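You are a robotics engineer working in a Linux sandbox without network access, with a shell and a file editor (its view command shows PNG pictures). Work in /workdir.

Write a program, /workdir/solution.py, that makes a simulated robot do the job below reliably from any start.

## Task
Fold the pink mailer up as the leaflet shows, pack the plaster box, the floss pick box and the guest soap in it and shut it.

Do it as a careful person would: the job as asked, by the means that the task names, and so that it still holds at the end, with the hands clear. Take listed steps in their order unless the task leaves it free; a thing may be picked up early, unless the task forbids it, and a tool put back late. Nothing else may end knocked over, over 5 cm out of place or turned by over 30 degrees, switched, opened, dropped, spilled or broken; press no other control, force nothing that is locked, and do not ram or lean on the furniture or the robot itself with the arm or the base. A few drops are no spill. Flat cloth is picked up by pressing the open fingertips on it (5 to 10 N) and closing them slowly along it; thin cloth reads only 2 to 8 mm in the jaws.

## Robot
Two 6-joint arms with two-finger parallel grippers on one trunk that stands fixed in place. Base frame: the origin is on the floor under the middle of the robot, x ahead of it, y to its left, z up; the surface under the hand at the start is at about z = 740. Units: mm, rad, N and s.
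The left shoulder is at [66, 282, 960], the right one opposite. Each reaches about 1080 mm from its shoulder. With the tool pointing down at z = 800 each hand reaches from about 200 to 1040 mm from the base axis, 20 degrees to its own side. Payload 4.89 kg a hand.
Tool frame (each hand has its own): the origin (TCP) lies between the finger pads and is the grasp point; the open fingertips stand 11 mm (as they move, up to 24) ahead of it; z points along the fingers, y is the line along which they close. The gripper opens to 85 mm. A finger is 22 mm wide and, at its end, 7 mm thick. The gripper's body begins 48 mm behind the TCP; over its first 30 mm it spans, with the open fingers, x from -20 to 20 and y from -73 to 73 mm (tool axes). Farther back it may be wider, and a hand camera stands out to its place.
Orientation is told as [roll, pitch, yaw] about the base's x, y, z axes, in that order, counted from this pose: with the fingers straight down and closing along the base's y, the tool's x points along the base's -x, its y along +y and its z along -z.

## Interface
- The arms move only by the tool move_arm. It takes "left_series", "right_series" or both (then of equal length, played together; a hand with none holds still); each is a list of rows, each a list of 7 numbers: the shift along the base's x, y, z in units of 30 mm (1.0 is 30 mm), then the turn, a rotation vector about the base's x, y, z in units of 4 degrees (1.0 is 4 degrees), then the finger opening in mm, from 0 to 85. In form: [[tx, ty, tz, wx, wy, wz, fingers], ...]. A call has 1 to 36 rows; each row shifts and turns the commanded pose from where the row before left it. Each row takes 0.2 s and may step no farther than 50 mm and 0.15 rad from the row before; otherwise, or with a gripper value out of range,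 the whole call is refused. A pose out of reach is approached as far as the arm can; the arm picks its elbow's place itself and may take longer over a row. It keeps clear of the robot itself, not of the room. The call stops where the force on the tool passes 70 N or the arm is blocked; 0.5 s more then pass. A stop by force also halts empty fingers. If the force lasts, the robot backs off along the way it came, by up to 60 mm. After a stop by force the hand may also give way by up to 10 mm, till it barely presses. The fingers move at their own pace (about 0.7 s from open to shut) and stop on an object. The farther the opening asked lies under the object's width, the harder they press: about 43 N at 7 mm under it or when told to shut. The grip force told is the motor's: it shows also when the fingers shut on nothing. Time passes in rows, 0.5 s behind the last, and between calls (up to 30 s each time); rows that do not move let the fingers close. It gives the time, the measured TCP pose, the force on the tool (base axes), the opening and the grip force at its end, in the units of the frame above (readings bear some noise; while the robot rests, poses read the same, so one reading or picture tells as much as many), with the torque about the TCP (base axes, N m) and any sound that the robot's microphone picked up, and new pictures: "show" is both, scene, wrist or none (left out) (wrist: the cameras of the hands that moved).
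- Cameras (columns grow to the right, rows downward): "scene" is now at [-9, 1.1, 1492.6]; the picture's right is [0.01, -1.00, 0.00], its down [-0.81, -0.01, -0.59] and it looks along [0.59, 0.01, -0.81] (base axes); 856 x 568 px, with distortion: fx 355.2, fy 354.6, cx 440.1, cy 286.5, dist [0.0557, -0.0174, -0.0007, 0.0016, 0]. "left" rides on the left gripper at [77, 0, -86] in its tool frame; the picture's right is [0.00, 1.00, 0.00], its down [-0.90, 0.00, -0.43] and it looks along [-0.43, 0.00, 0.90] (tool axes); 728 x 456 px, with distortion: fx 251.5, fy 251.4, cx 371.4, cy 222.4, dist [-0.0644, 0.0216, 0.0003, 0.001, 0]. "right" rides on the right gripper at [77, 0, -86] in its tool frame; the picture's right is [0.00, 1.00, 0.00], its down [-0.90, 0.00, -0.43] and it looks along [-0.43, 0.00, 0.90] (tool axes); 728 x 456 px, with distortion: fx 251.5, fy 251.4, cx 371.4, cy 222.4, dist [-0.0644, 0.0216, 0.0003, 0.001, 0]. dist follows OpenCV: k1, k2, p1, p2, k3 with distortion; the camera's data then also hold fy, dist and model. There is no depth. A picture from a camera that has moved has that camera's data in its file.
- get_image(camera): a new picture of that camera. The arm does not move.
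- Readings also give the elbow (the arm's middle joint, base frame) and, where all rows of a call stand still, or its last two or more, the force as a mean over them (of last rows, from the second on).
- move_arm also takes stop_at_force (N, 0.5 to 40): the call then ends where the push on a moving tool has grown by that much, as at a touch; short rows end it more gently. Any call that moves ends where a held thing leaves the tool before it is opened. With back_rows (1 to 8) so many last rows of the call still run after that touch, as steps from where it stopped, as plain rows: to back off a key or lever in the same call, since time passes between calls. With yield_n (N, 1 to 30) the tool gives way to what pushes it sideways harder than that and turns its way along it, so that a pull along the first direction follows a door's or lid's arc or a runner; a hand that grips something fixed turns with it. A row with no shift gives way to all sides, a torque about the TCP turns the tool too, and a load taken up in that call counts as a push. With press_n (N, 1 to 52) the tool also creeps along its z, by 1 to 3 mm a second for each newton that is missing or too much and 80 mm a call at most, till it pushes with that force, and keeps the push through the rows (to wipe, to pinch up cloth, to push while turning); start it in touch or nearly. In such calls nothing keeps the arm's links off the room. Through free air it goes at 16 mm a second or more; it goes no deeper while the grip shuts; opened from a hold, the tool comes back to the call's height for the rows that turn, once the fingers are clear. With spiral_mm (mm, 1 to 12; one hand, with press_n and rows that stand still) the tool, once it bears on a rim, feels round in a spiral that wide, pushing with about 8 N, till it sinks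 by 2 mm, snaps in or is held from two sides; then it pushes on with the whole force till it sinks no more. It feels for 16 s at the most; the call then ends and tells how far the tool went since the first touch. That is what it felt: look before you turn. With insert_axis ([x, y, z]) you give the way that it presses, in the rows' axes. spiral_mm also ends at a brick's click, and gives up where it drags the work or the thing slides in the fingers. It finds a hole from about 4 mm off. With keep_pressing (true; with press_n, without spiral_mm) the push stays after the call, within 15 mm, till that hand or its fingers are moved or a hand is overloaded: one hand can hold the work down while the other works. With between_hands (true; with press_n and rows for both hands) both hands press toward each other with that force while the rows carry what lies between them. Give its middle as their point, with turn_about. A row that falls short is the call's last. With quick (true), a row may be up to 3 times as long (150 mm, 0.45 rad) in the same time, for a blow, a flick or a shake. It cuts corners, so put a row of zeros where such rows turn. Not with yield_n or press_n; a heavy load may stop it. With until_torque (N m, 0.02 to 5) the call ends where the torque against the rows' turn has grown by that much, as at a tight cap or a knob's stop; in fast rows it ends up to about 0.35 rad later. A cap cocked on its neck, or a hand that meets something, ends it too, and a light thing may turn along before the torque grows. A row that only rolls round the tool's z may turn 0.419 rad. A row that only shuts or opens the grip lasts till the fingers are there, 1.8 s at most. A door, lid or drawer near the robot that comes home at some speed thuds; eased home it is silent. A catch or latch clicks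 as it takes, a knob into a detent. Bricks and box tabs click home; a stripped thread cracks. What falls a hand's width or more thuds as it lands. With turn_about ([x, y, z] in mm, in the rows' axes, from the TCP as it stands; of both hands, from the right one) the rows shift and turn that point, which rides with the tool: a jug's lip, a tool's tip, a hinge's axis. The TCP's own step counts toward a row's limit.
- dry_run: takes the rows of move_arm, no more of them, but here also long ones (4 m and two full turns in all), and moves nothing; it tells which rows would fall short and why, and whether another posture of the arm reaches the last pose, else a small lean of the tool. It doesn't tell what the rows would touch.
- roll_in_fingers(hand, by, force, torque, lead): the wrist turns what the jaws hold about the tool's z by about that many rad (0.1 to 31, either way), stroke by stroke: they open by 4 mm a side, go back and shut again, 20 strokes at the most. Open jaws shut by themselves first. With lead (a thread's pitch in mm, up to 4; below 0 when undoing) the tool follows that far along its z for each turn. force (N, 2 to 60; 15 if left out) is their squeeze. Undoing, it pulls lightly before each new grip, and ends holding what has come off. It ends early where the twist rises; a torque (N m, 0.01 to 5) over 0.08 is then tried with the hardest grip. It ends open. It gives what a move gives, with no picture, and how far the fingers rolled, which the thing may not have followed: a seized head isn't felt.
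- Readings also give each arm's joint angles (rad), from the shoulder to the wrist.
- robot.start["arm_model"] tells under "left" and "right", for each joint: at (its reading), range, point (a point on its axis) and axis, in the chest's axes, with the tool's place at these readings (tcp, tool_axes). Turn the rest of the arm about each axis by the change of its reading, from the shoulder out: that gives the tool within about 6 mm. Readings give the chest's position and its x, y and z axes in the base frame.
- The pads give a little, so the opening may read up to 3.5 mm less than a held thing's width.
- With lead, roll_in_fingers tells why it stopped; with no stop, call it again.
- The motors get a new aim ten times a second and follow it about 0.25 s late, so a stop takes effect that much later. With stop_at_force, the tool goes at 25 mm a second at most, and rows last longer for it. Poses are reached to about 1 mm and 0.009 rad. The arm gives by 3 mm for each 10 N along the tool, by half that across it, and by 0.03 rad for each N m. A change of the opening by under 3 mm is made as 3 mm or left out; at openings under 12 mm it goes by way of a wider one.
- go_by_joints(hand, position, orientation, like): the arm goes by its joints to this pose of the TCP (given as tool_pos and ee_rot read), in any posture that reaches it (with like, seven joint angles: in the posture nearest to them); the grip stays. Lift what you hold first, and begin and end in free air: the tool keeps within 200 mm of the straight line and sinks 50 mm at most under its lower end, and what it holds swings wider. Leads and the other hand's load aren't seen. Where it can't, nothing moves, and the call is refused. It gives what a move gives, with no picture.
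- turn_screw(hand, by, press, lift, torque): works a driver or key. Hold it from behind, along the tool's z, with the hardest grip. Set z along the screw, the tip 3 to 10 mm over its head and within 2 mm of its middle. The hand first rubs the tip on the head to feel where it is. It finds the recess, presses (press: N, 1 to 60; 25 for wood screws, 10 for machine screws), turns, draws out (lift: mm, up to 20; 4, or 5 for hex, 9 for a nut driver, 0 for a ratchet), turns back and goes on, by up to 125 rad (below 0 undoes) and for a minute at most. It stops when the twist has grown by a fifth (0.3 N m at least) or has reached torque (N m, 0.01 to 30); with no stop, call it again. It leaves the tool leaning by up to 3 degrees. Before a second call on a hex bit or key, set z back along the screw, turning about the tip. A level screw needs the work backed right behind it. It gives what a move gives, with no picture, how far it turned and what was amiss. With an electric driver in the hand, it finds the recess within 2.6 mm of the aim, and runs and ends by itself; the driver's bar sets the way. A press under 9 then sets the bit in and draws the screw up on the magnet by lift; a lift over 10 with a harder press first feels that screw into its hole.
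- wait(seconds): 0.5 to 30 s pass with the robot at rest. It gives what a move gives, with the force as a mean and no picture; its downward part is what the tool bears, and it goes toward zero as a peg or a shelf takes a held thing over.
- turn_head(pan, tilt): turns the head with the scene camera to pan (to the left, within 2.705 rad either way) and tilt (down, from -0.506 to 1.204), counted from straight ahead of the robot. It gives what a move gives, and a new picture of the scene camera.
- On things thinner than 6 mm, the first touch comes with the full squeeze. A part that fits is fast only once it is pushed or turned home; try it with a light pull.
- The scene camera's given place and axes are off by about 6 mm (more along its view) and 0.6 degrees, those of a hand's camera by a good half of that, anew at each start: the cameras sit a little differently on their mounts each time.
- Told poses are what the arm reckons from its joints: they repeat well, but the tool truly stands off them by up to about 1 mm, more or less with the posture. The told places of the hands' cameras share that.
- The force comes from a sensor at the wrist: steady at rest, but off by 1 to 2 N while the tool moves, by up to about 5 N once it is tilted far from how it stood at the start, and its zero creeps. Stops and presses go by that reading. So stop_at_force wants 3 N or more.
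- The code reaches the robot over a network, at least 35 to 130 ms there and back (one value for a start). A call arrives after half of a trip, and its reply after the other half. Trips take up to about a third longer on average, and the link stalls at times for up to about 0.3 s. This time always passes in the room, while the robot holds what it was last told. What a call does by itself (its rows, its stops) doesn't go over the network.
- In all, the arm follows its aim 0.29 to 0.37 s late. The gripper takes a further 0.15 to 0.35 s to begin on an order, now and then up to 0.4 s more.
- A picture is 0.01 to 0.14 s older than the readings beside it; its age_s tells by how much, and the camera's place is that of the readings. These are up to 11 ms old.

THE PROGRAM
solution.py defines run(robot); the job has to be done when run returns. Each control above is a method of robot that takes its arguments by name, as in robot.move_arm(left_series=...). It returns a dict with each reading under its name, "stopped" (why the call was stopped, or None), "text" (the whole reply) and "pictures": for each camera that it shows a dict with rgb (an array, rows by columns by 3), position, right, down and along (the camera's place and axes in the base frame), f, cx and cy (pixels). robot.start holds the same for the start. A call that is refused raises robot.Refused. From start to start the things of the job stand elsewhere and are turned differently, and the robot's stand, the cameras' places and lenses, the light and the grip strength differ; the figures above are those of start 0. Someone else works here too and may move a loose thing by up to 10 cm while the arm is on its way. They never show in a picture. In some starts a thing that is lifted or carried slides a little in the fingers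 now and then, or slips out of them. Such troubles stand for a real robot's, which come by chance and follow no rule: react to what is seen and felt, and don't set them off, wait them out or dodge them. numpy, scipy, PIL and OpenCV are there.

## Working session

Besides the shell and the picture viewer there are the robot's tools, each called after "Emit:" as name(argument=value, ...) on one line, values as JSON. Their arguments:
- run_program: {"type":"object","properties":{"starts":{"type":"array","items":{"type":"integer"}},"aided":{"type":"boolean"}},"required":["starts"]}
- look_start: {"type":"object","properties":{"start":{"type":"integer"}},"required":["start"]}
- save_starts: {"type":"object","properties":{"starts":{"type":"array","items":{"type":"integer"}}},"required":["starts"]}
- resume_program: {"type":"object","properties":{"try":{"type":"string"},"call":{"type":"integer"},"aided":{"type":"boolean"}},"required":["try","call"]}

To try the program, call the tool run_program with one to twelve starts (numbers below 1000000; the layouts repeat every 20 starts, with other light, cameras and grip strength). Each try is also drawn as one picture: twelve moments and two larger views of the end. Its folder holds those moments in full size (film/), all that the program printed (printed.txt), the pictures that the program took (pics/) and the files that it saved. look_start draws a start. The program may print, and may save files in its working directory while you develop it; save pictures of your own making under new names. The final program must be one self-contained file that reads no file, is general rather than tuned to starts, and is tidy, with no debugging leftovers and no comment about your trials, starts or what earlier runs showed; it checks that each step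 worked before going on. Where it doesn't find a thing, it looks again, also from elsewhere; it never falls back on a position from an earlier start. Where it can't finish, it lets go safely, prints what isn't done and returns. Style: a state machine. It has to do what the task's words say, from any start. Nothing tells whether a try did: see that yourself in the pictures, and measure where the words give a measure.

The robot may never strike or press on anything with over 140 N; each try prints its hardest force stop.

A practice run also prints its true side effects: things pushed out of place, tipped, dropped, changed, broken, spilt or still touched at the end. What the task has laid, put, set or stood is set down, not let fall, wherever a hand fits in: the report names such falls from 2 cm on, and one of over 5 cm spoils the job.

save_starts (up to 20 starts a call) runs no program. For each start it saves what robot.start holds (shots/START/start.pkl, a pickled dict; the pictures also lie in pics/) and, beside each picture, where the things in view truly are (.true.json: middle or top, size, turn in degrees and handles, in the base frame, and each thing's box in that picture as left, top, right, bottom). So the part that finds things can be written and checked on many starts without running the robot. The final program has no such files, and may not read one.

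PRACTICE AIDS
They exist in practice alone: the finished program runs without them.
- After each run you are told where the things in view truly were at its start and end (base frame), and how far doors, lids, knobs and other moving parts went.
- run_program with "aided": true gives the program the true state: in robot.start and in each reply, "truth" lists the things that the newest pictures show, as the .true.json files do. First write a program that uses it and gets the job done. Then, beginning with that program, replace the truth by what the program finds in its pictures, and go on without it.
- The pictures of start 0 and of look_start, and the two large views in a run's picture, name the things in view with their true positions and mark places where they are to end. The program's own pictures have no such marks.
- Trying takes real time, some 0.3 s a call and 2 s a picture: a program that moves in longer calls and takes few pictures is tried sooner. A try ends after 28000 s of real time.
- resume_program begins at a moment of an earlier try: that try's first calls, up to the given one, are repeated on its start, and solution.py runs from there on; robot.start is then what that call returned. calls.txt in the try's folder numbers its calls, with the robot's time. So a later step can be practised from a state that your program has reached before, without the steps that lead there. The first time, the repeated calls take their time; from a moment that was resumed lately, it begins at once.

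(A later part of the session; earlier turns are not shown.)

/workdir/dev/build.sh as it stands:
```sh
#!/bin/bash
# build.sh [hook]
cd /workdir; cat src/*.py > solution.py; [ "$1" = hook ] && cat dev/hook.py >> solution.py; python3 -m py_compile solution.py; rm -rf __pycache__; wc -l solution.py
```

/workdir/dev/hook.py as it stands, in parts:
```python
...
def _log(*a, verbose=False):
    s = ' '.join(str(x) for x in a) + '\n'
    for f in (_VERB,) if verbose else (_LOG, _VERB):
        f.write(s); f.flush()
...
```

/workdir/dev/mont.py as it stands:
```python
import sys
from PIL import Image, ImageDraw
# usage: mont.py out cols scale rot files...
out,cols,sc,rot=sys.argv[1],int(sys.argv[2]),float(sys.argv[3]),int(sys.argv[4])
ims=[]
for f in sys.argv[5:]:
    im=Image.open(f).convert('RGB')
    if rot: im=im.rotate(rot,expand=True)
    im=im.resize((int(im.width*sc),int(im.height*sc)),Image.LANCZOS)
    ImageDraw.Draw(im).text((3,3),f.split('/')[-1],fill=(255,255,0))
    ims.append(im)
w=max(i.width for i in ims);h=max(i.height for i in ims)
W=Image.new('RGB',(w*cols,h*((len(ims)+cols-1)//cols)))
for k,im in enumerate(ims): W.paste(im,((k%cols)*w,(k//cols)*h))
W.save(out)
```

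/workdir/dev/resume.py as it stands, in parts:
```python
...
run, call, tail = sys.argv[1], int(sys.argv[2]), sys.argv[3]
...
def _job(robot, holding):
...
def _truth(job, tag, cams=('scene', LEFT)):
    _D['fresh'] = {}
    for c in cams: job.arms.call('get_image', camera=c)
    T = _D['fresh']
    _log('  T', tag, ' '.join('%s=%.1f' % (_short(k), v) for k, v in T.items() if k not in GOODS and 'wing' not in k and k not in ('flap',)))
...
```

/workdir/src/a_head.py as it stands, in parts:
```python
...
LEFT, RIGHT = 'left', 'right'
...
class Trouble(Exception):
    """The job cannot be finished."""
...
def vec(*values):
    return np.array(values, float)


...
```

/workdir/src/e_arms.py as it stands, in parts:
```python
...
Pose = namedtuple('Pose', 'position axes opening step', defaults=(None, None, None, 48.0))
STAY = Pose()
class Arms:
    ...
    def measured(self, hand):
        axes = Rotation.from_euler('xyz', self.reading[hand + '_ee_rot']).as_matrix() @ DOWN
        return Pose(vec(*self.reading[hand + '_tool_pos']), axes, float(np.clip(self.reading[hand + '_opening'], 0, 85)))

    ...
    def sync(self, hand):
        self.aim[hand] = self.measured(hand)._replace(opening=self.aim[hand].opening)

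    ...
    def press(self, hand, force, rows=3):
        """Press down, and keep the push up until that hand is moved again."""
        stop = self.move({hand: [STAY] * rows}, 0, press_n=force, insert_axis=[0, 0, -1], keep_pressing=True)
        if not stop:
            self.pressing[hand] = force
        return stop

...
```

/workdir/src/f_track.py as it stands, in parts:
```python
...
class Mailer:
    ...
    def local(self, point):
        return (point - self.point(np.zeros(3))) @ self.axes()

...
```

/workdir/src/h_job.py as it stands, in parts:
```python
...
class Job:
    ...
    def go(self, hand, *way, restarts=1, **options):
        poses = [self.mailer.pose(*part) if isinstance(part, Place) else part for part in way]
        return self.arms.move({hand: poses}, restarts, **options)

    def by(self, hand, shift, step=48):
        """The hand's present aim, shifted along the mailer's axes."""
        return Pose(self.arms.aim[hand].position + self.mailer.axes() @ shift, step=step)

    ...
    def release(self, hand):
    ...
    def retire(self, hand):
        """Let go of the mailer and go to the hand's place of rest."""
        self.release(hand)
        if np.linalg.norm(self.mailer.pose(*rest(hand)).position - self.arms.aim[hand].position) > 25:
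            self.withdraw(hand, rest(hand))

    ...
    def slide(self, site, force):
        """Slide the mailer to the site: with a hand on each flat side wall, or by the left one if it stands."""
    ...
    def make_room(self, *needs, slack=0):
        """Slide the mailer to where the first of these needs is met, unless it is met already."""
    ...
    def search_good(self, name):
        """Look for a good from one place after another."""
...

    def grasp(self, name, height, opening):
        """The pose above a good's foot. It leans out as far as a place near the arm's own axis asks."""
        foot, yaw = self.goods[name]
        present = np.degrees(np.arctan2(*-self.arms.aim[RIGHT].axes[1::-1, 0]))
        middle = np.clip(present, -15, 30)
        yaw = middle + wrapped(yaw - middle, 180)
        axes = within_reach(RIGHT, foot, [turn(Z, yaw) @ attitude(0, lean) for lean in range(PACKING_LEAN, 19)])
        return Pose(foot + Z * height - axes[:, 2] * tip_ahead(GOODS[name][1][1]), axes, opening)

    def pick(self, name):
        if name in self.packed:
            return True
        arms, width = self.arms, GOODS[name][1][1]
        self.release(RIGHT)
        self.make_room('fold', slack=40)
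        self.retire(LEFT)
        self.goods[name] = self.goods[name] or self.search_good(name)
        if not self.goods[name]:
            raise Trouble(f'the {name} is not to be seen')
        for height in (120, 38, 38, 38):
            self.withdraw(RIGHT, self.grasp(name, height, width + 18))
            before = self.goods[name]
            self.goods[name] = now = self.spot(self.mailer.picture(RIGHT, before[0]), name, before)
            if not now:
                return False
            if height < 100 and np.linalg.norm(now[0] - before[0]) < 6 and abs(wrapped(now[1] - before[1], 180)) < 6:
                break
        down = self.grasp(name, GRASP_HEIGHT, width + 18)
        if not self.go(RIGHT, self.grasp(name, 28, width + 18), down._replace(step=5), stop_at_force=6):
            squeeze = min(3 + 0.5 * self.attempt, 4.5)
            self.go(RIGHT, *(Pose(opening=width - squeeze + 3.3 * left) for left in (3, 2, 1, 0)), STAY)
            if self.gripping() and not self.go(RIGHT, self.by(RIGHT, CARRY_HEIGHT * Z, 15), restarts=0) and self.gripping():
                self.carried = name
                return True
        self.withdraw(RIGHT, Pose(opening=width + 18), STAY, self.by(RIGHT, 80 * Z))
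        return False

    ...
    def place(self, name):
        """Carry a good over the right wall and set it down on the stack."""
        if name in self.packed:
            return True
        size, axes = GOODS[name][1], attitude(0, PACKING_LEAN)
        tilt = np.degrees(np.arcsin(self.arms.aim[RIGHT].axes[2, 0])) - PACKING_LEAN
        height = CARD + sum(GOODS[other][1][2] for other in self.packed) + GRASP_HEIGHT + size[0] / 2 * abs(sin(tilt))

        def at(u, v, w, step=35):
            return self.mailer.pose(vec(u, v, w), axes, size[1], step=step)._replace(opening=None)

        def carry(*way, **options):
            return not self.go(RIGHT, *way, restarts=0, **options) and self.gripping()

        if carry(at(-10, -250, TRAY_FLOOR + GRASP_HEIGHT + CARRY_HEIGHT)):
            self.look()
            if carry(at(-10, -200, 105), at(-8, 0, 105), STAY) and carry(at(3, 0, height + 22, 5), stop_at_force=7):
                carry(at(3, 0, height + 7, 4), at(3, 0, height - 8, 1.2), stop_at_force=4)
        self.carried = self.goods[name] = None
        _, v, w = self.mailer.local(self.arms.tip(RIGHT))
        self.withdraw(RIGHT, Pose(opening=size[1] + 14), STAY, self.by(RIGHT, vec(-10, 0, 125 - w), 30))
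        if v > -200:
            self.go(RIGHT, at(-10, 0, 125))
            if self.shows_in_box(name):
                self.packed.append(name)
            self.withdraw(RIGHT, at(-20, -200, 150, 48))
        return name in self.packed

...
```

```bash
cd /workdir; awk '/^pick the floss/{f=1} f' runs/028_start606/verbose.txt | cut -c1-230; echo ------; awk '/^roll the left wall/{f=1} /^fold the right back/{f=0} f' runs/028_start611/verbose.txt | cut -c1-250
```

```text
pick the floss pick box t=330
    181 t=332 m9  r[ 120.3 -585.9  127.8] e[ 0.2 -1.  -0.3] F[-1.   0.1 -0.2] o66.8/0  
  #182 right floss (([ 572.5, -358.5]), -12)
    183 t=334 m2  r[ 117.5 -585.5   45.7] e[-0.  -0.3 -0.4] F[-0.7 -0.   0.4] o66.8/0  
  #184 right floss (([ 572.5, -358.5]), -13)
    185 t=336 m6 stop_ r[ 117.9 -586.    11.6] e[ 0.3 -0.9 -0.5] F[-0.5  0.3  0.1] o66.8/0  
    186 t=338 m5  r[ 118.3 -586.1    7.5] e[ 0.2 -0.9 -0.4] F[-0.5  0.1  0.2] o47.6/9  
    187 t=340 m3  r[ 117.8 -586.1   51.5] e[-0.3 -0.9 -0.4] F[-1.  -0.3 -0.7] o47.6/8  
pack the floss pick box t=340
    188 t=343 m11  r[ -10.  -250.5   51.2] e[ 0.1 -0.5 -0.7] F[-0.7 -0.2 -0.4] o47.6/8  
  #191 M479,231,-2.5 1053/9 0.3s  
    192 t=347 m10  r[ -7.7  -0.8 104.2] e[ 0.4 -0.8 -0.7] F[-0.5  0.2 -0.3] o47.6/9  
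    193 t=350 m13 stop_ r[ 2.4 -0.  46.2] e[-0.6 -0.   0.3] F[-0.8 -0.  -0.1] o47.2/8  
    194 t=352 m17 stop_ r[ 2.7  0.3 28.8] e[-0.2  0.3 12.9] F[-0.7 -0.3  0.7] o47.6/8 in row 9 (right hand): changed by as much as was asked 
    195 t=355 m6  r[ -7.3  -0.2 127.7] e[ 0.3 -0.5 -0.3] F[-0.5 -0.2 -0.2] o62.0/0  
    196 t=356 m1  r[-10.3  -0.6 127.8] e[ 0.1 -0.6 -0.1] F[-0.3  0.1 -0.4] o62.0/0  
  #197 in box True
    198 t=358 m5  r[ -20.6 -200.6  152.5] e[-0.3 -0.7 -0.4] F[-0.4  0.2  0.1] o62.0/0  
pick the guest soap t=358
    199 t=360 m8  r[ 133.8 -503.4  127.6] e[ 0.4 -1.3 -0.3] F[-0.5  0.3 -0.1] o64.8/0  
  #200 right guest (([ 590.5, -277. ]), -10)
    201 t=362 m2  r[ 132.8 -503.3   46.3] e[ 0.3 -0.5  0.4] F[-0.5 -0.   0.2] o64.8/0  
  #202 right guest (([ 590., -277.]), -10)
    203 t=364 m6 stop_ r[ 132.5 -503.6   11.9] e[ 0.5 -0.8 -0. ] F[-0.6  0.6  0.1] o64.8/0  
    204 t=366 m5  r[ 132.9 -503.6    8.1] e[ 0.4 -0.8  0.1] F[-0.8  0.7  0.1] o46.0/18  
    205 t=368 m3  r[ 132.7 -503.6   52.6] e[ 0.2 -0.8  0.6] F[-0.9  0.3 -1. ] o46.0/18  
pack the guest soap t=368
    206 t=370 m9  r[  -9.6 -251.1   52.1] e[ 0.5 -1.   0.1] F[-1.  -0.4 -0.5] o46.0/19  
  #209 M479,231,-2.5 1048/11 0.2s  
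    210 t=373 m10  r[ -8.3 -51.5 104.7] e[ -0.4 -51.5   0.2] F[-0.7 -0.3  0.2] o42.8/0 in row 8 (right hand): the held thing left the tool ['heard: thud']
    211 t=375 m3  r[-18.9 -51.5 128.2] e[-0.2 -0.  -0.2] F[-0.3  0.5 -0.3] o60.8/0  
    212 t=376 m2  r[-10.8  -0.2 127.7] e[-0.4 -0.2 -0.2] F[-0.8 -0.1  0.2] o60.8/0  
  #213 in box False
    214 t=378 m5  r[ -21.1 -200.8  152.7] e[-0.7 -0.9 -0.2] F[-0.6  0.9 -0.1] o60.8/0  
  FAILED
pick the guest soap t=378
    215 t=381 m8  r[ 100.8 -457.6  241.3] e[ 0.3 -0.5  0.2] F[-0.8  0.5  0. ] o60.8/0  
  #216 right guest (([465.,  95.]), -3)
    217 t=384 m8  r[  -8.9 -137.3  128.2] e[ 0.2 -0.5  0.3] F[-0.4 -0.3 -0.1] o64.8/0  
  #218 right guest (([463., 102.]), -2)
    219 t=385 m2  r[ -10.8 -130.1   48.7] e[ 0.7 -0.4  1.6] F[0.6 0.1 4.1] o69.2/1  
  #220 right guest None
  FAILED
pick the guest soap (again 1) t=385
    221 t=389 m12  r[ 101.2 -458.3  242. ] e[ 0.7 -1.2 -0. ] F[-0.9  0.3  0. ] o64.4/0  
  #222 right guest None
  #223 scene guest (([461.5,  93.5]), -3)
    224 t=392 m8  r[ -12.2 -138.3  127.2] e[ 0.2  0.1 -0.6] F[-0.6  0.1  0.3] o64.4/0  
  #225 right guest None
  FAILED
pick the guest soap (again 2) t=392
    226 t=395 m10  r[ 100.7 -458.3  242.4] e[ 0.1 -1.1  0.4] F[-0.6  0.2 -0.2] o64.4/0  
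  #227 right guest None
  #228 scene guest (([461.5,  93.5]), -3)
    229 t=398 m8  r[ -11.6 -138.5  127.4] e[ 0.9 -0.1 -0.4] F[-0.6 -0.2 -0.1] o64.4/0  
  #230 right guest None
  FAILED
pick the guest soap (again 3) t=398
    231 t=401 m10  r[ 101.1 -458.2  241.1] e[ 0.5 -1.1 -0.9] F[-1.3  0.3 -0.2] o64.4/0  
  #232 right guest None
  #233 scene guest (([461.5,  93.5]), -3)
    234 t=404 m8  r[ -12.2 -138.2  127.2] e[ 0.2  0.2 -0.6] F[-0.6  0.1 -0.2] o64.4/0  
  #235 right guest None
  FAILED
pick the guest soap (again 4) t=404
    236 t=407 m10  r[ 100.7 -457.5  241.9] e[ 0.2 -0.4 -0.1] F[-0.8  0.4 -0.2] o64.4/0  
  #237 right guest None
  #238 scene guest (([461.5,  93.5]), -3)
    239 t=410 m8  r[ -11.4 -138.1  127.4] e[ 1.   0.3 -0.4] F[-0.4  0.1 -0.1] o64.4/0  
  #240 right guest None
  FAILED
pick the guest soap (again 5) t=410
    241 t=413 m10  r[ 100.6 -458.   241.3] e[ 0.  -0.9 -0.7] F[-0.7  1.1 -0.3] o64.4/0  
  #242 right guest None
  #243 scene guest (([461.5,  93.5]), -3)
    244 t=416 m8  r[ -11.9 -138.7  127.1] e[ 0.6 -0.3 -0.7] F[-0.8 -0.   0. ] o64.4/0  
  #245 right guest None
  FAILED
end t=416
------
roll the left wall t=238
    145 t=245 m26  l[-17.8  98.6  85.5] e[ 0.2 -0.   0.2] F[-0.7 -0.6  1.6] o80.4/1  
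    146 t=251 m25  l[-18.4  95.   17.3] e[-0.3 -0.6  0.1] F[-0.2 -6.8  0.5] o9.1/33  
lock the left wall t=251
    147 t=254 m5  l[-17.9  94.7  16.8] e[ 0.4 -0.1 -0.4] F[ 1.1 -3.4 -1. ] o10.1/4  
    148 t=255 m4 press,inser,keep_ l[-17.4  95.    8.4] e[ 0.8  0.1 -8.8] F[-9.  -1.8 41. ] o9.1/2  
    149 t=258 w0 secon l[-17.   95.1   6.8] e[ 0.3 -0.1 -1.6] F[-9.1 -5.5 48.3] o9.1/2 | r[-61.1 -59.4  41.8] e[ 1.2  1.  -3.1] F[-0.2 -1.1 28.2] o3.2/28  ['heard: click, click']
    150 t=260 m6  l[-18.1  95.1 104.3] e[ -0.5  -0.  -19.9] F[ 0.1 -0.5 -0.6] o45.2/0  
    151 t=262 m4  l[-30.5 189.7 150.8] e[-0.7 -0.2  0.8] F[ 0.1 -0.4 -1. ] o45.2/0  
  #154 M487,244,-0.7 738/47 0.2s  
```

```bash
cd /workdir; for d in runs/028_*; do echo "$d: $(grep -E "again|UNSEEN|Traceback" $d/log.txt | sed 's/ t=.*//' | cut -c1-60 | tr '\n' ';')"; done; ls runs/028_start606/pics | grep -v json | tail -32 | tr '\n' ' '
```

```text
runs/028_start601: lock the right wall (again 1);
runs/028_start602: 
runs/028_start604: lift the flap (again 1);lift the front if it lies handy (again 1);
runs/028_start606: pick the guest soap (again 1);pick the guest soap (again 2);pick the guest soap (again 3);pick the guest soap (again 4);pick the guest soap (again 5);
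runs/028_start607: lift the flap (again 1);
runs/028_start609: lock the left wall (again 1);
runs/028_start611: lift the flap (again 1);
runs/028_start612: 
runs/028_start613: 
runs/028_start614: 
runs/028_start618: 
runs/028_start619: pack the plaster box (again 1);
199_right.png 205_right.png 209_right.png 211_right.png 216_scene.png 217_left.png 218_right.png 224_right.png 227_right.png 230_right.png 235_scene.png 236_left.png 237_right.png 241_right.png 244_right.png 246_right.png 248_right.png 250_right.png 251_scene.png 253_right.png 255_right.png 256_scene.png 258_right.png 260_right.png 261_scene.png 263_right.png 265_right.png 266_scene.png 268_right.png 270_right.png 271_scene.png 273_right.png 
```

```bash
cd /workdir; awk '/^pick the plaster/{f=1} /^pick the floss/{f=0} f' runs/028_start619/verbose.txt | cut -c1-230; d=runs/028_start606/pics; python3 dev/mont.py /tmp/m.png 2 1 0 $d/241_right.png $d/244_right.png $d/246_right.png $d/248_right.png $d/251_scene.png $d/253_right.png; grep -l "thud" runs/02[1-8]_*/verbose.txt; grep -h -B3 "thud" runs/02[1-3]_*/verbose.txt | cut -c1-200
```

```text
pick the plaster box t=292
    157 t=295 m6  l[-18.6  95.4 113.4] e[ -0.2  -0.7 -14. ] F[-0.5  0.3 -0.9] o45.2/0  
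    158 t=296 m4  l[-29.2 189.8 150.5] e[ 0.8 -0.1  0.5] F[-0.3 -1.3 -0.6] o45.2/0  
    159 t=298 m2  l[ 20.8 220.6 170.7] e[0.8 0.8 0.7] F[-0.5 -2.1 -0.4] o0.0/19  
    160 t=301 m11  r[ -26.4 -556.3  127.7] e[ 0.2 -0.1 -0.6] F[-0.5 -0.1 -0.6] o68.7/0  
  #161 right plast (([ 494.5, -278. ]), -85)
    162 t=303 m2  r[ -28.4 -558.3   46.9] e[0.7 0.5 0.6] F[-0.3 -0.2 -0.1] o68.7/0  
  #163 right plast (([ 494. , -277.5]), -85)
    164 t=306 m6 stop_ r[ -29.7 -558.3   12.3] e[-0.1  0.   0. ] F[-0.2 -0.5 -0.5] o68.7/0  
    165 t=309 m5  r[ -29.6 -558.8    8.1] e[0.  0.  0.2] F[-0.  -0.2 -0.2] o49.3/10  
    166 t=310 m3  r[ -29.8 -558.7   52.3] e[-0.2  0.1  0.4] F[-0.4 -0.2 -1.2] o49.3/10  
pack the plaster box t=310
    167 t=313 m11  r[  -9.8 -250.    51.6] e[ 0.1 -0.   0.1] F[-0.5 -1.1  0.1] o47.3/1  
    168 t=315 m5  r[ -20.1 -250.5  129.4] e[ 0.3 -0.5  1. ] F[ 0.1 -0.7 -0.2] o64.3/0  
  FAILED
pick the plaster box t=315
    169 t=318 m8  r[  37.3 -512.3  242.8] e[ 0.5 -0.7  0.7] F[-0.4 -0.5  0. ] o64.3/0  
  #170 right plast (([510.,  27.]), 1)
    171 t=320 m6  r[ -11.9 -255.2  128.5] e[ 0.1 -0.8  0.3] F[ 0.1 -0.6  0.2] o68.3/0  
  #172 right plast (([511.5,  31.5]), 1)
    173 t=321 m2  r[ -10.2 -250.8   47. ] e[ 0.3 -0.9  0.8] F[-0.2 -0.3  0.1] o68.3/0  
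  #174 right plast (([510.5,  32. ]), 0)
    175 t=324 m6 stop_ r[ -10.9 -250.5   13.1] e[ 0.5 -1.1  0.9] F[-0.4 -0.4  0. ] o68.3/0  
    176 t=326 m5  r[ -10.5 -250.5    8.9] e[ 0.4 -1.1  1. ] F[-0.6 -0.6  0.2] o49.6/10  
    177 t=327 m3  r[ -10.8 -250.    52.7] e[ 0.1 -0.6  0.8] F[-0.1 -0.5 -0.6] o49.6/10  
pack the plaster box (again 1) t=327
    178 t=328 m1  r[  -9.7 -251.4   52.7] e[ 0.2 -1.4  0.8] F[-0.1 -0.4  0. ] o49.6/10  
  #181 M520,282,0.5 1077/17 0.3s  
    182 t=332 m10  r[ -8.1  -1.  105.6] e[-0.2 -1.1  0.7] F[-0.  -0.9 -0.3] o49.6/10  
    183 t=336 m16 stop_ r[ 3.  -1.4 28.7] e[-0.1 -1.5 -0.2] F[-0.1 -0.4  0.1] o49.6/10  
    184 t=338 m17 stop_ r[ 3.4 -1.2 12. ] e[ 0.3 -1.3 13.1] F[-0.5 -0.6  0.8] o49.6/10 in row 9 (right hand): changed by as much as was asked 
    185 t=341 m6  r[ -6.9  -1.4 127.8] e[ 0.1 -0.1 -0.3] F[ 0.1 -0.8 -0.2] o63.6/0  
    186 t=342 m1  r[-10.2   0.2 127.7] e[ 0.1  0.1 -0.3] F[-0.3 -0.9 -0.5] o63.6/0  
  #187 in box True
    188 t=344 m5  r[ -20.8 -199.6  152.3] e[-0.5  0.3 -0.7] F[ 0.3 -0.3 -0.1] o63.6/0  
runs/028_start606/verbose.txt
```

View /tmp/m.png

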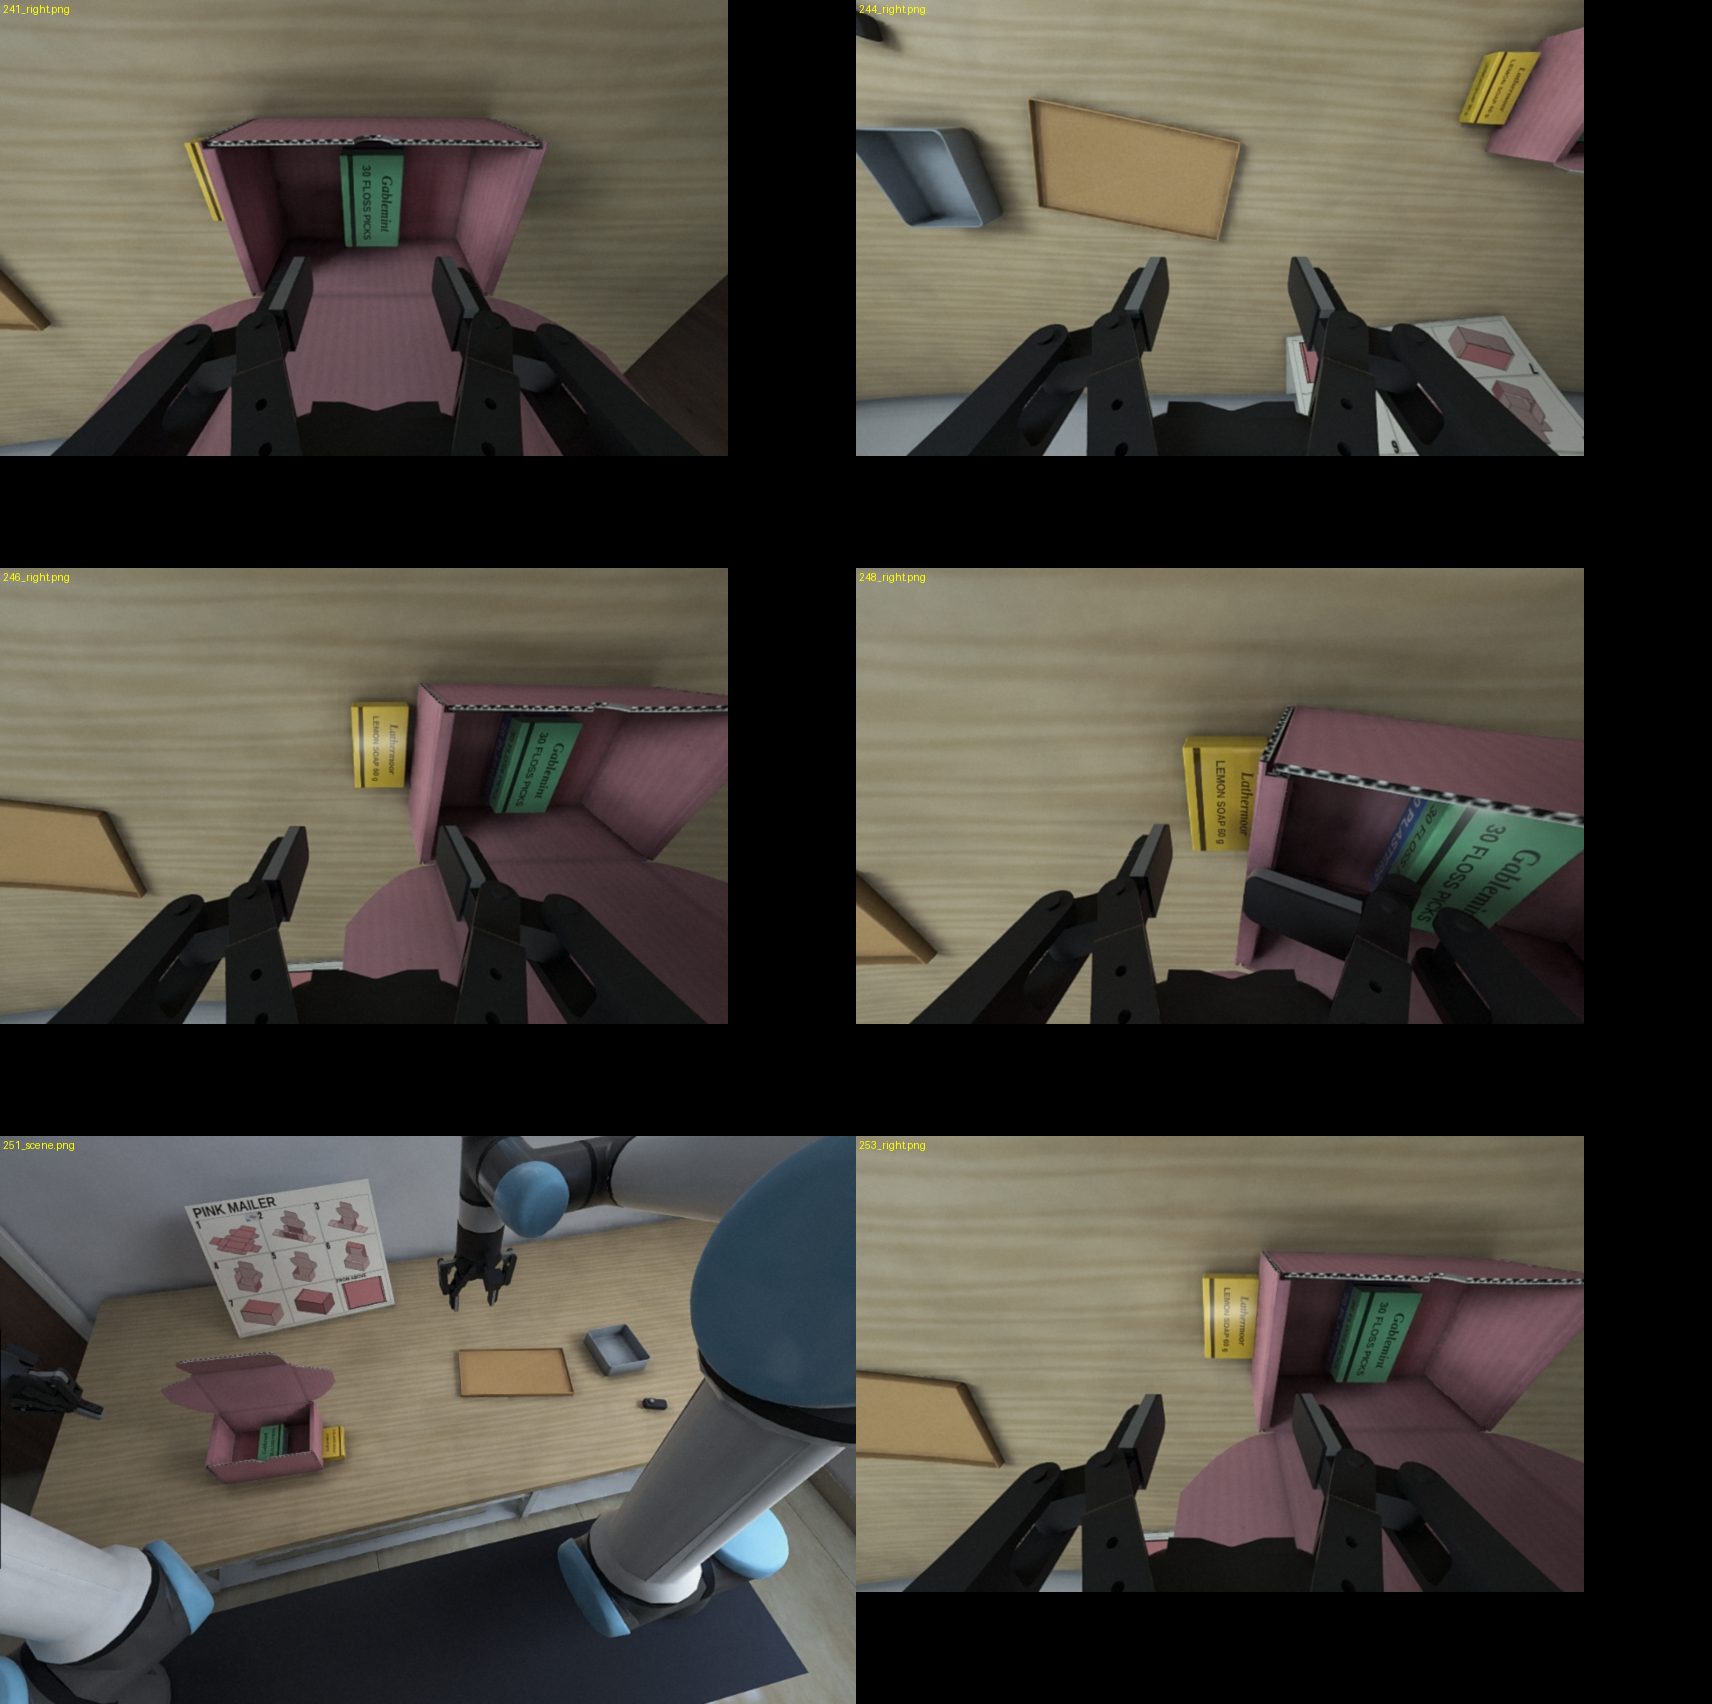

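```bash
cd /workdir; for s in 601:90.7 609:88.4 612:86.7 614:89.3 611:79.7 604:93.3 607:93 619:93.1 602:93.3 613:92.9 618:93; do echo "== $s $(grep -E ' z [0-9]' runs/028_start${s%:*}/log.txt | cut -c1-10)"; awk '/^lock the left wall/{f=1} /^fold the right back/{f=0} f' runs/028_start${s%:*}/verbose.txt | grep -E "m5|press|w0" | sed -E 's/\| r\[.*o3\.[0-9]\/[0-9]+//; s/press,inser,keep_/P/' | cut -c1-150; done
```

```text
== 601:90.7   z 740.2 
    136 t=224 m5  l[-17.7  94.   16.4] e[ 0.3 -0.6 -0.9] F[-0.3 -2.7 -1. ] o10.9/2  
    137 t=225 m4 P l[-16.5  94.8   6.8] e[  1.1  -0.2 -10.5] F[-7.7 -5.3 36.7] o9.9/0  ['heard: click, click']
    138 t=228 w0 secon l[-16.1  94.9   6.5] e[ 0.3  0.1 -0.3] F[-9.2 -6.2 50.4] o9.9/0 | r[-60.2 -57.1  24.2] e[  0.5   0.8 -18.4] F[ 1.   2.6 13.4] o
== 609:88.4   z 740.1 
    110 t=199 m5  l[-18.1  93.1  16.9] e[-0.1 -0.4 -0.4] F[ 0.6 -3.5  0.8] o10.8/6  
    111 t=201 m4 P l[-17.2  93.7   8.9] e[ 0.7  0.1 -8.4] F[-7.6 -3.4 41.4] o10.1/4  
    112 t=203 w0 secon l[-17.   94.1   7.7] e[ 0.2  0.2 -1.2] F[-7.7 -0.9 48.9] o9.7/2   
    118 t=209 m5  l[-17.9  95.2  18. ] e[0.  0.2 0.7] F[ 0.3 -1.8 -0.5] o9.7/1  
    119 t=212 m4 P l[-17.2  95.    6.8] e[  0.7  -0.  -10.6] F[-5.5 -4.1 35. ] o18.8/0  ['heard: click, click']
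    120 t=214 w0 secon l[-16.6  95.2   6.3] e[ 0.4  0.1 -0.4] F[-9.6 -1.3 50. ] o9.7/3   
== 612:86.7   z 740.9 
    123 t=211 m5  l[-17.9  94.6  17.2] e[ 0.7 -0.1 -0.1] F[-0.  -3.4 -0.8] o10.1/2  
    124 t=213 m4 P l[-17.5  95.2   7.3] e[  1.1   0.2 -10. ] F[-5.8 -3.4 37.6] o9.7/2  
    125 t=216 w0 secon l[-16.4  94.9   6.1] e[ 0.8 -0.4 -1.2] F[-8.8 -1.9 51.7] o9.1/1   ['heard: click, click']
== 614:89.3   z 740.4 
    149 t=243 m5  l[-18.3  93.9  17.7] e[-0.2 -0.2  0.5] F[-1.1 -2.3 -1.5] o9.7/4  
    150 t=245 m4 P l[-16.9  94.2   6.5] e[  1.    0.  -10.7] F[-7.1 -3.5 32.7] o9.2/3  ['heard: click, click']
    151 t=247 w0 secon l[-16.3  94.3   6. ] e[ 0.4  0.  -0.5] F[-8.9 -3.5 51. ] o9.2/3 | r[-60.4 -58.6  41.8] e[ 0.2  0.9 -3.1] F[-1.6 -2.  27.2] o2.9
== 611:79.7   z 740.4 
    147 t=254 m5  l[-17.9  94.7  16.8] e[ 0.4 -0.1 -0.4] F[ 1.1 -3.4 -1. ] o10.1/4  
    148 t=255 m4 P l[-17.4  95.    8.4] e[ 0.8  0.1 -8.8] F[-9.  -1.8 41. ] o9.1/2  
    149 t=258 w0 secon l[-17.   95.1   6.8] e[ 0.3 -0.1 -1.6] F[-9.1 -5.5 48.3] o9.1/2   ['heard: click, click']
== 604:93.3   z 739.8 
    130 t=231 m5  l[-19.1  93.8  16.4] e[-0.4 -0.3 -0.9] F[-1.2 -2.3  0.2] o9.9/5  
    131 t=233 m4 P l[-18.4  94.1  11.2] e[ 0.3 -0.1 -6.1] F[ 1.  -0.2 -1.3] o9.2/2 in row 3 (left hand): the held thing left the tool 
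    132 t=234 m4 P l[-16.9  94.3   7. ] e[ 1.1 -0.  -4.2] F[-10.1  -1.9  44.9] o9.6/2  ['heard: click, click']
    133 t=237 w0 secon l[-16.6  94.4   6.9] e[ 0.2  0.1 -0.1] F[-9.1 -1.9 49.9] o9.6/3 | r[-60.6 -58.2  40.3] e[ 0.4  1.3 -4.3] F[-0.5 -3.2 25.3] o2.6
== 607:93   z 739.8 
    139 t=238 m5  l[-17.8  94.1  16. ] e[ 0.1 -0.6 -1.3] F[-0.6 -1.6  0.2] o10.4/4  
    140 t=239 m4 P l[-17.6  94.6  10.1] e[ 0.3 -0.2 -7.2] F[-0.3  0.7  2. ] o9.3/2 in row 3 (left hand): the held thing left the tool 
    141 t=241 m4 P l[-16.8  94.5   6.2] e[ 0.4 -0.2 -3.9] F[-7.8 -0.4 44.5] o9.6/2  ['heard: click, click']
    142 t=243 w0 secon l[-16.6  94.5   6.1] e[ 0.2  0.  -0.1] F[-10.2  -0.5  51.2] o9.6/2 | r[-60.9 -58.7  40.2] e[ 0.8  0.7 -4.9] F[-1.1 -2.2 26.3] o
== 619:93.1   z 740.6 
    110 t=208 m5  l[-18.6  94.2  16.9] e[-0.2 -0.3 -0.3] F[-0.  -0.8 -0.4] o10.5/5  
    111 t=209 m4 P l[-17.9  94.6  10. ] e[ 0.5  0.1 -7.3] F[ 0.8  1.5 -3.2] o9.5/4 in row 4 (left hand): the held thing left the tool 
    112 t=211 m4 P l[-16.7  94.7   6. ] e[ 0.8 -0.1 -4. ] F[-10.6  -1.2  43.3] o9.2/2  ['heard: click, click']
    113 t=214 w0 secon l[-16.4  94.8   5.8] e[ 0.2 -0.  -0.2] F[-10.4  -1.2  49.8] o9.2/2 | r[-60.9 -59.2  42.5] e[ 0.2  0.9 -2.5] F[-1.  -2.  26.6] o
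== 602:93.3   z 740.3 
    108 t=201 m5  l[-17.4  93.6  16.9] e[ 0.6 -0.2 -0.3] F[ 0.1 -1.3  1.2] o9.9/4  
    109 t=202 m4 P l[-17.4  93.9  10.2] e[ 0.6  0.1 -7. ] F[ 0.8  0.7 -2.6] o9.2/2 in row 3 (left hand): the held thing left the tool 
    110 t=204 m4 P l[-16.6  94.1   6. ] e[ 0.5  0.  -4.2] F[-7.8 -1.4 43.8] o9.2/2  ['heard: click, click']
    111 t=206 w0 secon l[-16.3  94.1   5.8] e[ 0.2  0.  -0.2] F[-9.4 -1.1 48.9] o9.2/3 | r[-61.2 -57.7  38.8] e[ 0.4  1.6 -5.8] F[-0.4  0.9 25.4] o2.6
== 613:92.9   z 740.2 
    136 t=235 m5  l[-16.7  92.7  15.9] e[ 0.6 -0.3 -1.3] F[ 0.5 -2.2 -1.2] o9.9/3  
    137 t=236 m4 P l[-16.   93.2   6.5] e[  1.    0.  -10.7] F[-7.8 -5.3 36.7] o9.6/2  ['heard: click, click']
    138 t=239 w0 secon l[-15.6  93.2   6.1] e[ 0.3  0.  -0.4] F[-11.1  -2.1  48.8] o9.6/2 | r[-60.8 -58.3  30.4] e[  0.1   1.1 -14.7] F[ 0.5 -0.3 22.7
== 618:93   z 740.1 
    112 t=200 m5  l[-18.8  94.   17.1] e[ 0.1 -0.3 -0.2] F[-0.5 -2.6 -0.7] o10.3/2  
    113 t=201 m4 P l[-18.6  94.6  10.4] e[ 0.3  0.2 -6.9] F[-0.3  0.7 -0.9] o9.1/1 in row 3 (left hand): the held thing left the tool 
    114 t=203 m4 P l[-17.   95.    6.3] e[ 1.1  0.3 -4.1] F[-9.3 -0.7 44.1] o9.1/1  ['heard: click, click']
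    115 t=205 w0 secon l[-16.9  95.    6.2] e[ 0.1 -0.  -0.1] F[-11.2  -0.9  52.1] o9.1/1   
```

```bash
cd /workdir; grep -A8 "^pick the plaster" runs/021_start18/verbose.txt | cut -c1-170 | head -12; python3 - <<'E'
p='src/h_job.py'; s=open(p).read()
s=s.replace('''        self.release(RIGHT)
        self.make_room('fold', slack=40)
        self.retire(LEFT)
        self.goods[name] = self.goods[name] or self.search_good(name)
        if not self.goods[name]:
            raise Trouble(f'the {name} is not to be seen')
        for height in (120, 38, 38, 38):
''','''        self.release(RIGHT)
        self.retire(LEFT)
        self.goods[name] = self.goods[name] or self.search_good(name)
        if not self.lies_free(name):
            self.draw_box_aside()
            self.goods[name] = None
            return False
        for height in (120, 38, 38, 38):
''')
s=s.replace('''    def grasp(self, name, height, opening):
''','''    def lies_free(self, name):
        """Whether a good has been found, and so far from the box that the open hand fits round it."""
        return self.goods[name] and (np.abs(self.mailer.local(self.goods[name][0])[:2]) > (130, 195)).any()

    def draw_box_aside(self):
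        """Slide the box to the left, away from a good that lies against it or is hidden by it."""
        self.slide(vec(self.mailer['x'], min(self.mailer['y'] + 100, 440)), 14)
        self.retire(LEFT)

    def grasp(self, name, height, opening):
''')
s=s.replace("at(3, 0, height - 8, 1.2), stop_at_force=4)","at(3, 0, 0, 1.2), stop_at_force=4)")
open(p,'w').write(s)
E
cat > dev/t4.py <<'E'
def run(robot):
  try:
    job = _job(robot, {RIGHT: 'front', LEFT: 'left wall'}); self = job; hand = LEFT
    arms = job.arms; arms.pressing[LEFT] = 52; arms.aim[LEFT] = arms.measured(LEFT)._replace(opening=9.2)
    _truth(job, 'now')
    self.go(hand, Pose(opening=16), STAY); _truth(job, 'opened')
    arms.press(hand, 52, 4); _truth(job, 'pressed')
    arms.call('wait', seconds=2); _truth(job, 'waited')
    self.go(hand, self.by(hand, 16 * Z), STAY); arms.sync(hand); _truth(job, 'lifted')
    arms.press(hand, 52, 4); arms.call('wait', seconds=1); _truth(job, 'pressed again')
    self.go(hand, self.by(hand, 20 * Z), STAY); arms.sync(hand)
    self.go(hand, self.by(hand, 30 * X), STAY)
    arms.press(hand, 52, 4); arms.call('wait', seconds=1); _truth(job, 'pressed at the back')
  except Exception: _log(traceback.format_exc())
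E
python3 dev/resume.py 028_start611 149 dev/t4.py
```

```text
pick the plaster box t=279
    158 t=283 m6  r[-14. -95.  98.] e[ -0.9  -1.2 -24.5] F[-0.  -0.3 -0.2] o44.7/0  
    159 t=284 m4  r[ -24.3 -104.6  119.6] e[  5.6  90.7 -29.6] F[0.  0.9 0. ] o44.7/0 in row 3 (left hand): passed its limit at 70 N  
    160 t=286 m3 press,inser,keep_ l[-10.7  94.7   6.3] e[ 0.1 -1.2 -0.4] F[ 2.8 -1.  12.8] o9.1/43  
    161 t=287 m4  r[ -30.5 -190.2  151. ] e[-0.7 -0.2  1. ] F[-0.1 -0.5 -0.3] o44.7/0  
    162 t=290 m6  l[-12.2  95.1 113.9] e[-1.2  0.4 -8.8] F[-0.1  0.6  0.8] o45.2/0  
    163 t=292 m4  l[-29.6 190.  150.8] e[0.4 0.  0.7] F[-1.1  0.6  0.8] o45.2/0  
    164 t=293 m2  l[ 19.8 219.4 169.9] e[-0.2 -0.6 -0.1] F[-1.7  0.8  1.2] o0.0/31  
    165 t=296 m10  r[  33.3 -395.   129.8] e[-0.6  0.6  1.7] F[-0.5 -0.2  0.3] o68.1/0  
--
pick the plaster box (again 1) t=307
    174 t=308 m1  r[  31.3 -399.5  128. ] e[-0.1  0.  -0.1] F[-0.1 -0.3 -0.4] o68.1/0  
1579 solution.py
```

Emit:
resume_program(try="028_start611", call=149, aided=true)

```text
start 611: the program ran to its end; ended at 276 s after 24 calls; force stops 0; side effects: mailer front is still touched; mailer left roll is still touched; picture: runs/029_start611/film.png
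truly, at the start (base frame, mm): pink mailer middle [388.0, 195.0, 741.0], turned -109.0 degrees; plaster box middle [365.0, -170.0, 752.0], turned -123.0 degrees; pink mailer inside top [392.0, 194.0, 743.0], turned -109.0 degrees; floss pick box middle [437.0, -211.0, 752.0], turned -120.0 degrees; guest soap middle [508.0, -253.0, 753.0], turned -117.0 degrees; pink mailer left lid wing middle [613.0, 239.0, 741.0], turned to 0.0 degrees (shut 90.0, open 0.0); pink mailer lid middle [575.0, 129.0, 741.0], turned to -0.0 degrees (shut 90.0, open 0.0); pink mailer tuck flap middle [664.0, 98.0, 741.0], turned to -0.0 degrees (shut 90.0, open 0.0); pink mailer left back ear middle [522.0, 278.0, 741.0], turned to 0.0 degrees (shut 90.0, open 0.0); mailer leaflet middle [852.0, 108.0, 873.0], turned -105.0 degrees; pink mailer back wall middle [482.0, 162.0, 741.0], turned to -0.0 degrees (shut 90.0, open 0.0); pink mailer right lid wing middle [536.0, 20.0, 741.0], turned to 0.0 degrees (shut 90.0, open 0.0); pink mailer left outer wall middle [433.0, 324.0, 741.0], turned to 0.0 degrees (shut 90.0, open 0.0); pink mailer left wall top middle [447.0, 364.0, 741.0], turned to 0.0 degrees (shut 90.0, open 0.0); grey tub middle [518.0, -475.0, 760.0], turned -90.0 degrees; order tray middle [437.0, -211.0, 746.0], turned -120.0 degrees
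truly, at the end (base frame, mm): pink mailer middle [488.0, 244.0, 741.0], turned -91.0 degrees; plaster box middle [365.0, -170.0, 752.0], turned -123.0 degrees; pink mailer inside top [492.0, 244.0, 743.0], turned -91.0 degrees; pink mailer left inner wall middle [489.0, 336.0, 780.0], turned to 85.5 degrees (shut 90.0, open 0.0); pink mailer left outer wall middle [489.0, 342.0, 780.0], turned to 89.9 degrees (shut 90.0, open 0.0); pink mailer left front ear middle [455.0, 340.0, 779.0], turned to 89.6 degrees (shut 90.0, open 0.0); pink mailer left wall top middle [489.0, 339.0, 818.0], turned to 94.7 degrees (shut 90.0, open 0.0); pink mailer front wall middle [426.0, 245.0, 780.0], turned to 89.4 degrees (shut 90.0, open 0.0); pink mailer right front ear middle [419.0, 123.0, 779.0], turned to -10.2 degrees (shut 90.0, open 0.0); pink mailer back wall middle [551.0, 243.0, 780.0], turned to 88.0 degrees (shut 90.0, open 0.0); pink mailer right outer wall middle [485.0, 107.0, 742.0], turned to 0.0 degrees (shut 90.0, open 0.0); pink mailer right wall top middle [485.0, 65.0, 742.0], turned to 0.8 degrees (shut 90.0, open 0.0); pink mailer right back ear middle [557.0, 122.0, 778.0], turned to -18.9 degrees (shut 90.0, open 0.0); pink mailer lid middle [555.0, 243.0, 878.0], turned to -1.4 degrees (shut 90.0, open 0.0); pink mailer right lid wing middle [553.0, 127.0, 878.0], turned to 0.0 degrees (shut 90.0, open 0.0); pink mailer right inner wall middle [484.0, 24.0, 742.0], turned to 0.0 degrees (shut 90.0, open 0.0)
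truly, parts that move: pink mailer left lid wing turns from 90 (shut) to 0 (open) degrees: 0 at the start, 0 to 0 on the way, 0 at the end; pink mailer lid turns from 90 (shut) to 0 (open) degrees: -0 at the start, -1.4 to 11 on the way, -1.4 at the end; pink mailer tuck flap turns from 90 (shut) to 0 (open) degrees: -0 at the start, -0 to 59.9 on the way, 28.1 at the end; pink mailer left back ear turns from 90 (shut) to 0 (open) degrees: 0 at the start, -41.8 to 155.3 on the way, 89.6 at the end; pink mailer back wall turns from 90 (shut) to 0 (open) degrees: -0 at the start, -0 to 151.7 on the way, 88 at the end; pink mailer right lid wing turns from 90 (shut) to 0 (open) degrees: 0 at the start, 0 to 0 on the way, 0 at the end; pink mailer left outer wall turns from 90 (shut) to 0 (open) degrees: 0 at the start, 0 to 90.4 on the way, 89.9 at the end; pink mailer left wall top turns from 90 (shut) to 0 (open) degrees: 0 at the start, 0 to 94.8 on the way, 94.7 at the end
```

```bash
cd /workdir; cut -c1-230 runs/029_start611/verbose.txt
```

```text
  T now x=487.0 y=244.0 yaw=-1.0 tilt=0.0 lwa=90.0 lli=98.4 lri=81.9 lbea=89.6 front=89.4 rfea=-10.2 rwa=0.0 back=83.3 rri=0.8 rbea=-18.9 lfea=89.6
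    3 t=260 m2  l[-16.2  95.    6.4] e[ 0.7 -0.2 -0.5] F[-9.  -2.  48.1] o16.3/0  
  T opened x=487.0 y=244.0 yaw=-1.0 tilt=0.0 lwa=89.9 lfea=89.6 lli=91.0 lri=89.3 lbea=89.6 front=89.4 rfea=-10.2 rwa=0.0 back=84.1 rri=0.8 rbea=-18.9
    6 t=262 m4 press,inser,keep_ l[-15.9  94.9   6.2] e[ 0.9 -0.3 -0.7] F[-10.3  -2.2  51.7] o16.3/0  
  T pressed x=487.0 y=244.0 yaw=-1.0 tilt=0.0 lwa=90.0 lli=88.4 lfea=89.6 lri=91.9 lbea=89.6 front=89.4 rfea=-10.2 rwa=0.0 back=84.6 rri=0.8
    9 t=264 w0 secon l[-15.8  95.    6. ] e[ 0.1  0.  -0.2] F[-9.3 -2.6 51.1] o16.3/0 | r[-61.2 -59.1  41.9] e[-0.   0.1 -0.1] F[ 0.2 -1.4 27.4] o3.2/28  
  T waited x=487.0 y=244.0 yaw=-1.0 tilt=0.0 lli=85.8 lwa=90.0 lfea=89.6 lri=94.5 lbea=89.6 front=89.4 rfea=-10.2 rwa=0.0 back=87.4 rri=0.8
    12 t=266 m2  l[-17.1  95.1   6.6] e[ -0.7   0.3 -15.6] F[ 1.8 -4.6  6.4] o16.3/0  
  T lifted x=487.0 y=244.0 yaw=-1.0 tilt=0.0 lfea=89.5 lwa=89.6 lli=85.8 lri=93.7 lbea=89.5 front=89.6 rfea=-10.2 rwa=0.0 back=88.0 rri=0.8
    15 t=268 m4 press,inser,keep_ l[-15.9  95.2   6. ] e[ 0.8  0.  -0.6] F[-10.9  -2.3  52.2] o16.3/0  
    16 t=270 w0 secon l[-15.8  95.2   6. ] e[0.1 0.  0. ] F[-10.1  -2.2  51.7] o16.3/0 | r[-61.  -59.1  41.9] e[ 0.2  0.1 -0.1] F[ 0.7 -0.9 27.4] o3.2/28  
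  T pressed again x=487.0 y=244.0 yaw=-1.0 tilt=0.0 lli=85.5 lwa=89.7 lfea=89.6 lri=94.8 lbea=89.5 front=89.5 rfea=-10.2 rwa=0.0 back=88.0 rri=0.8
    19 t=271 m2  l[-18.4  94.9   6.9] e[ -2.1  -0.2 -19.1] F[ 0.3 -1.5 -0.3] o16.3/0  
    20 t=272 m2  l[12.1 94.7  6.8] e[ 0.4 -0.2 -0.1] F[-0.6 -2.6  0.4] o16.3/0  
    21 t=274 m4 press,inser,keep_ l[13.2 95.4  5.9] e[ 1.1  0.4 -1. ] F[-11.7  -0.6  49.5] o16.3/0  
    22 t=275 w0 secon l[13.2 95.4  5.9] e[0. 0. 0.] F[-10.   -0.3  52.1] o16.3/0 | r[-61.  -58.9  41.7] e[ 0.2  0.3 -0.3] F[ 0.9 -0.4 26.8] o3.2/28  
  T pressed at the back x=488.0 y=244.0 yaw=-1.0 tilt=0.0 lli=85.5 lwa=89.9 lbea=89.6 lfea=89.6 lri=94.7 front=89.4 rfea=-10.2 back=88.0 rwa=0.0 rri=0.8 rbea=-18.9
```

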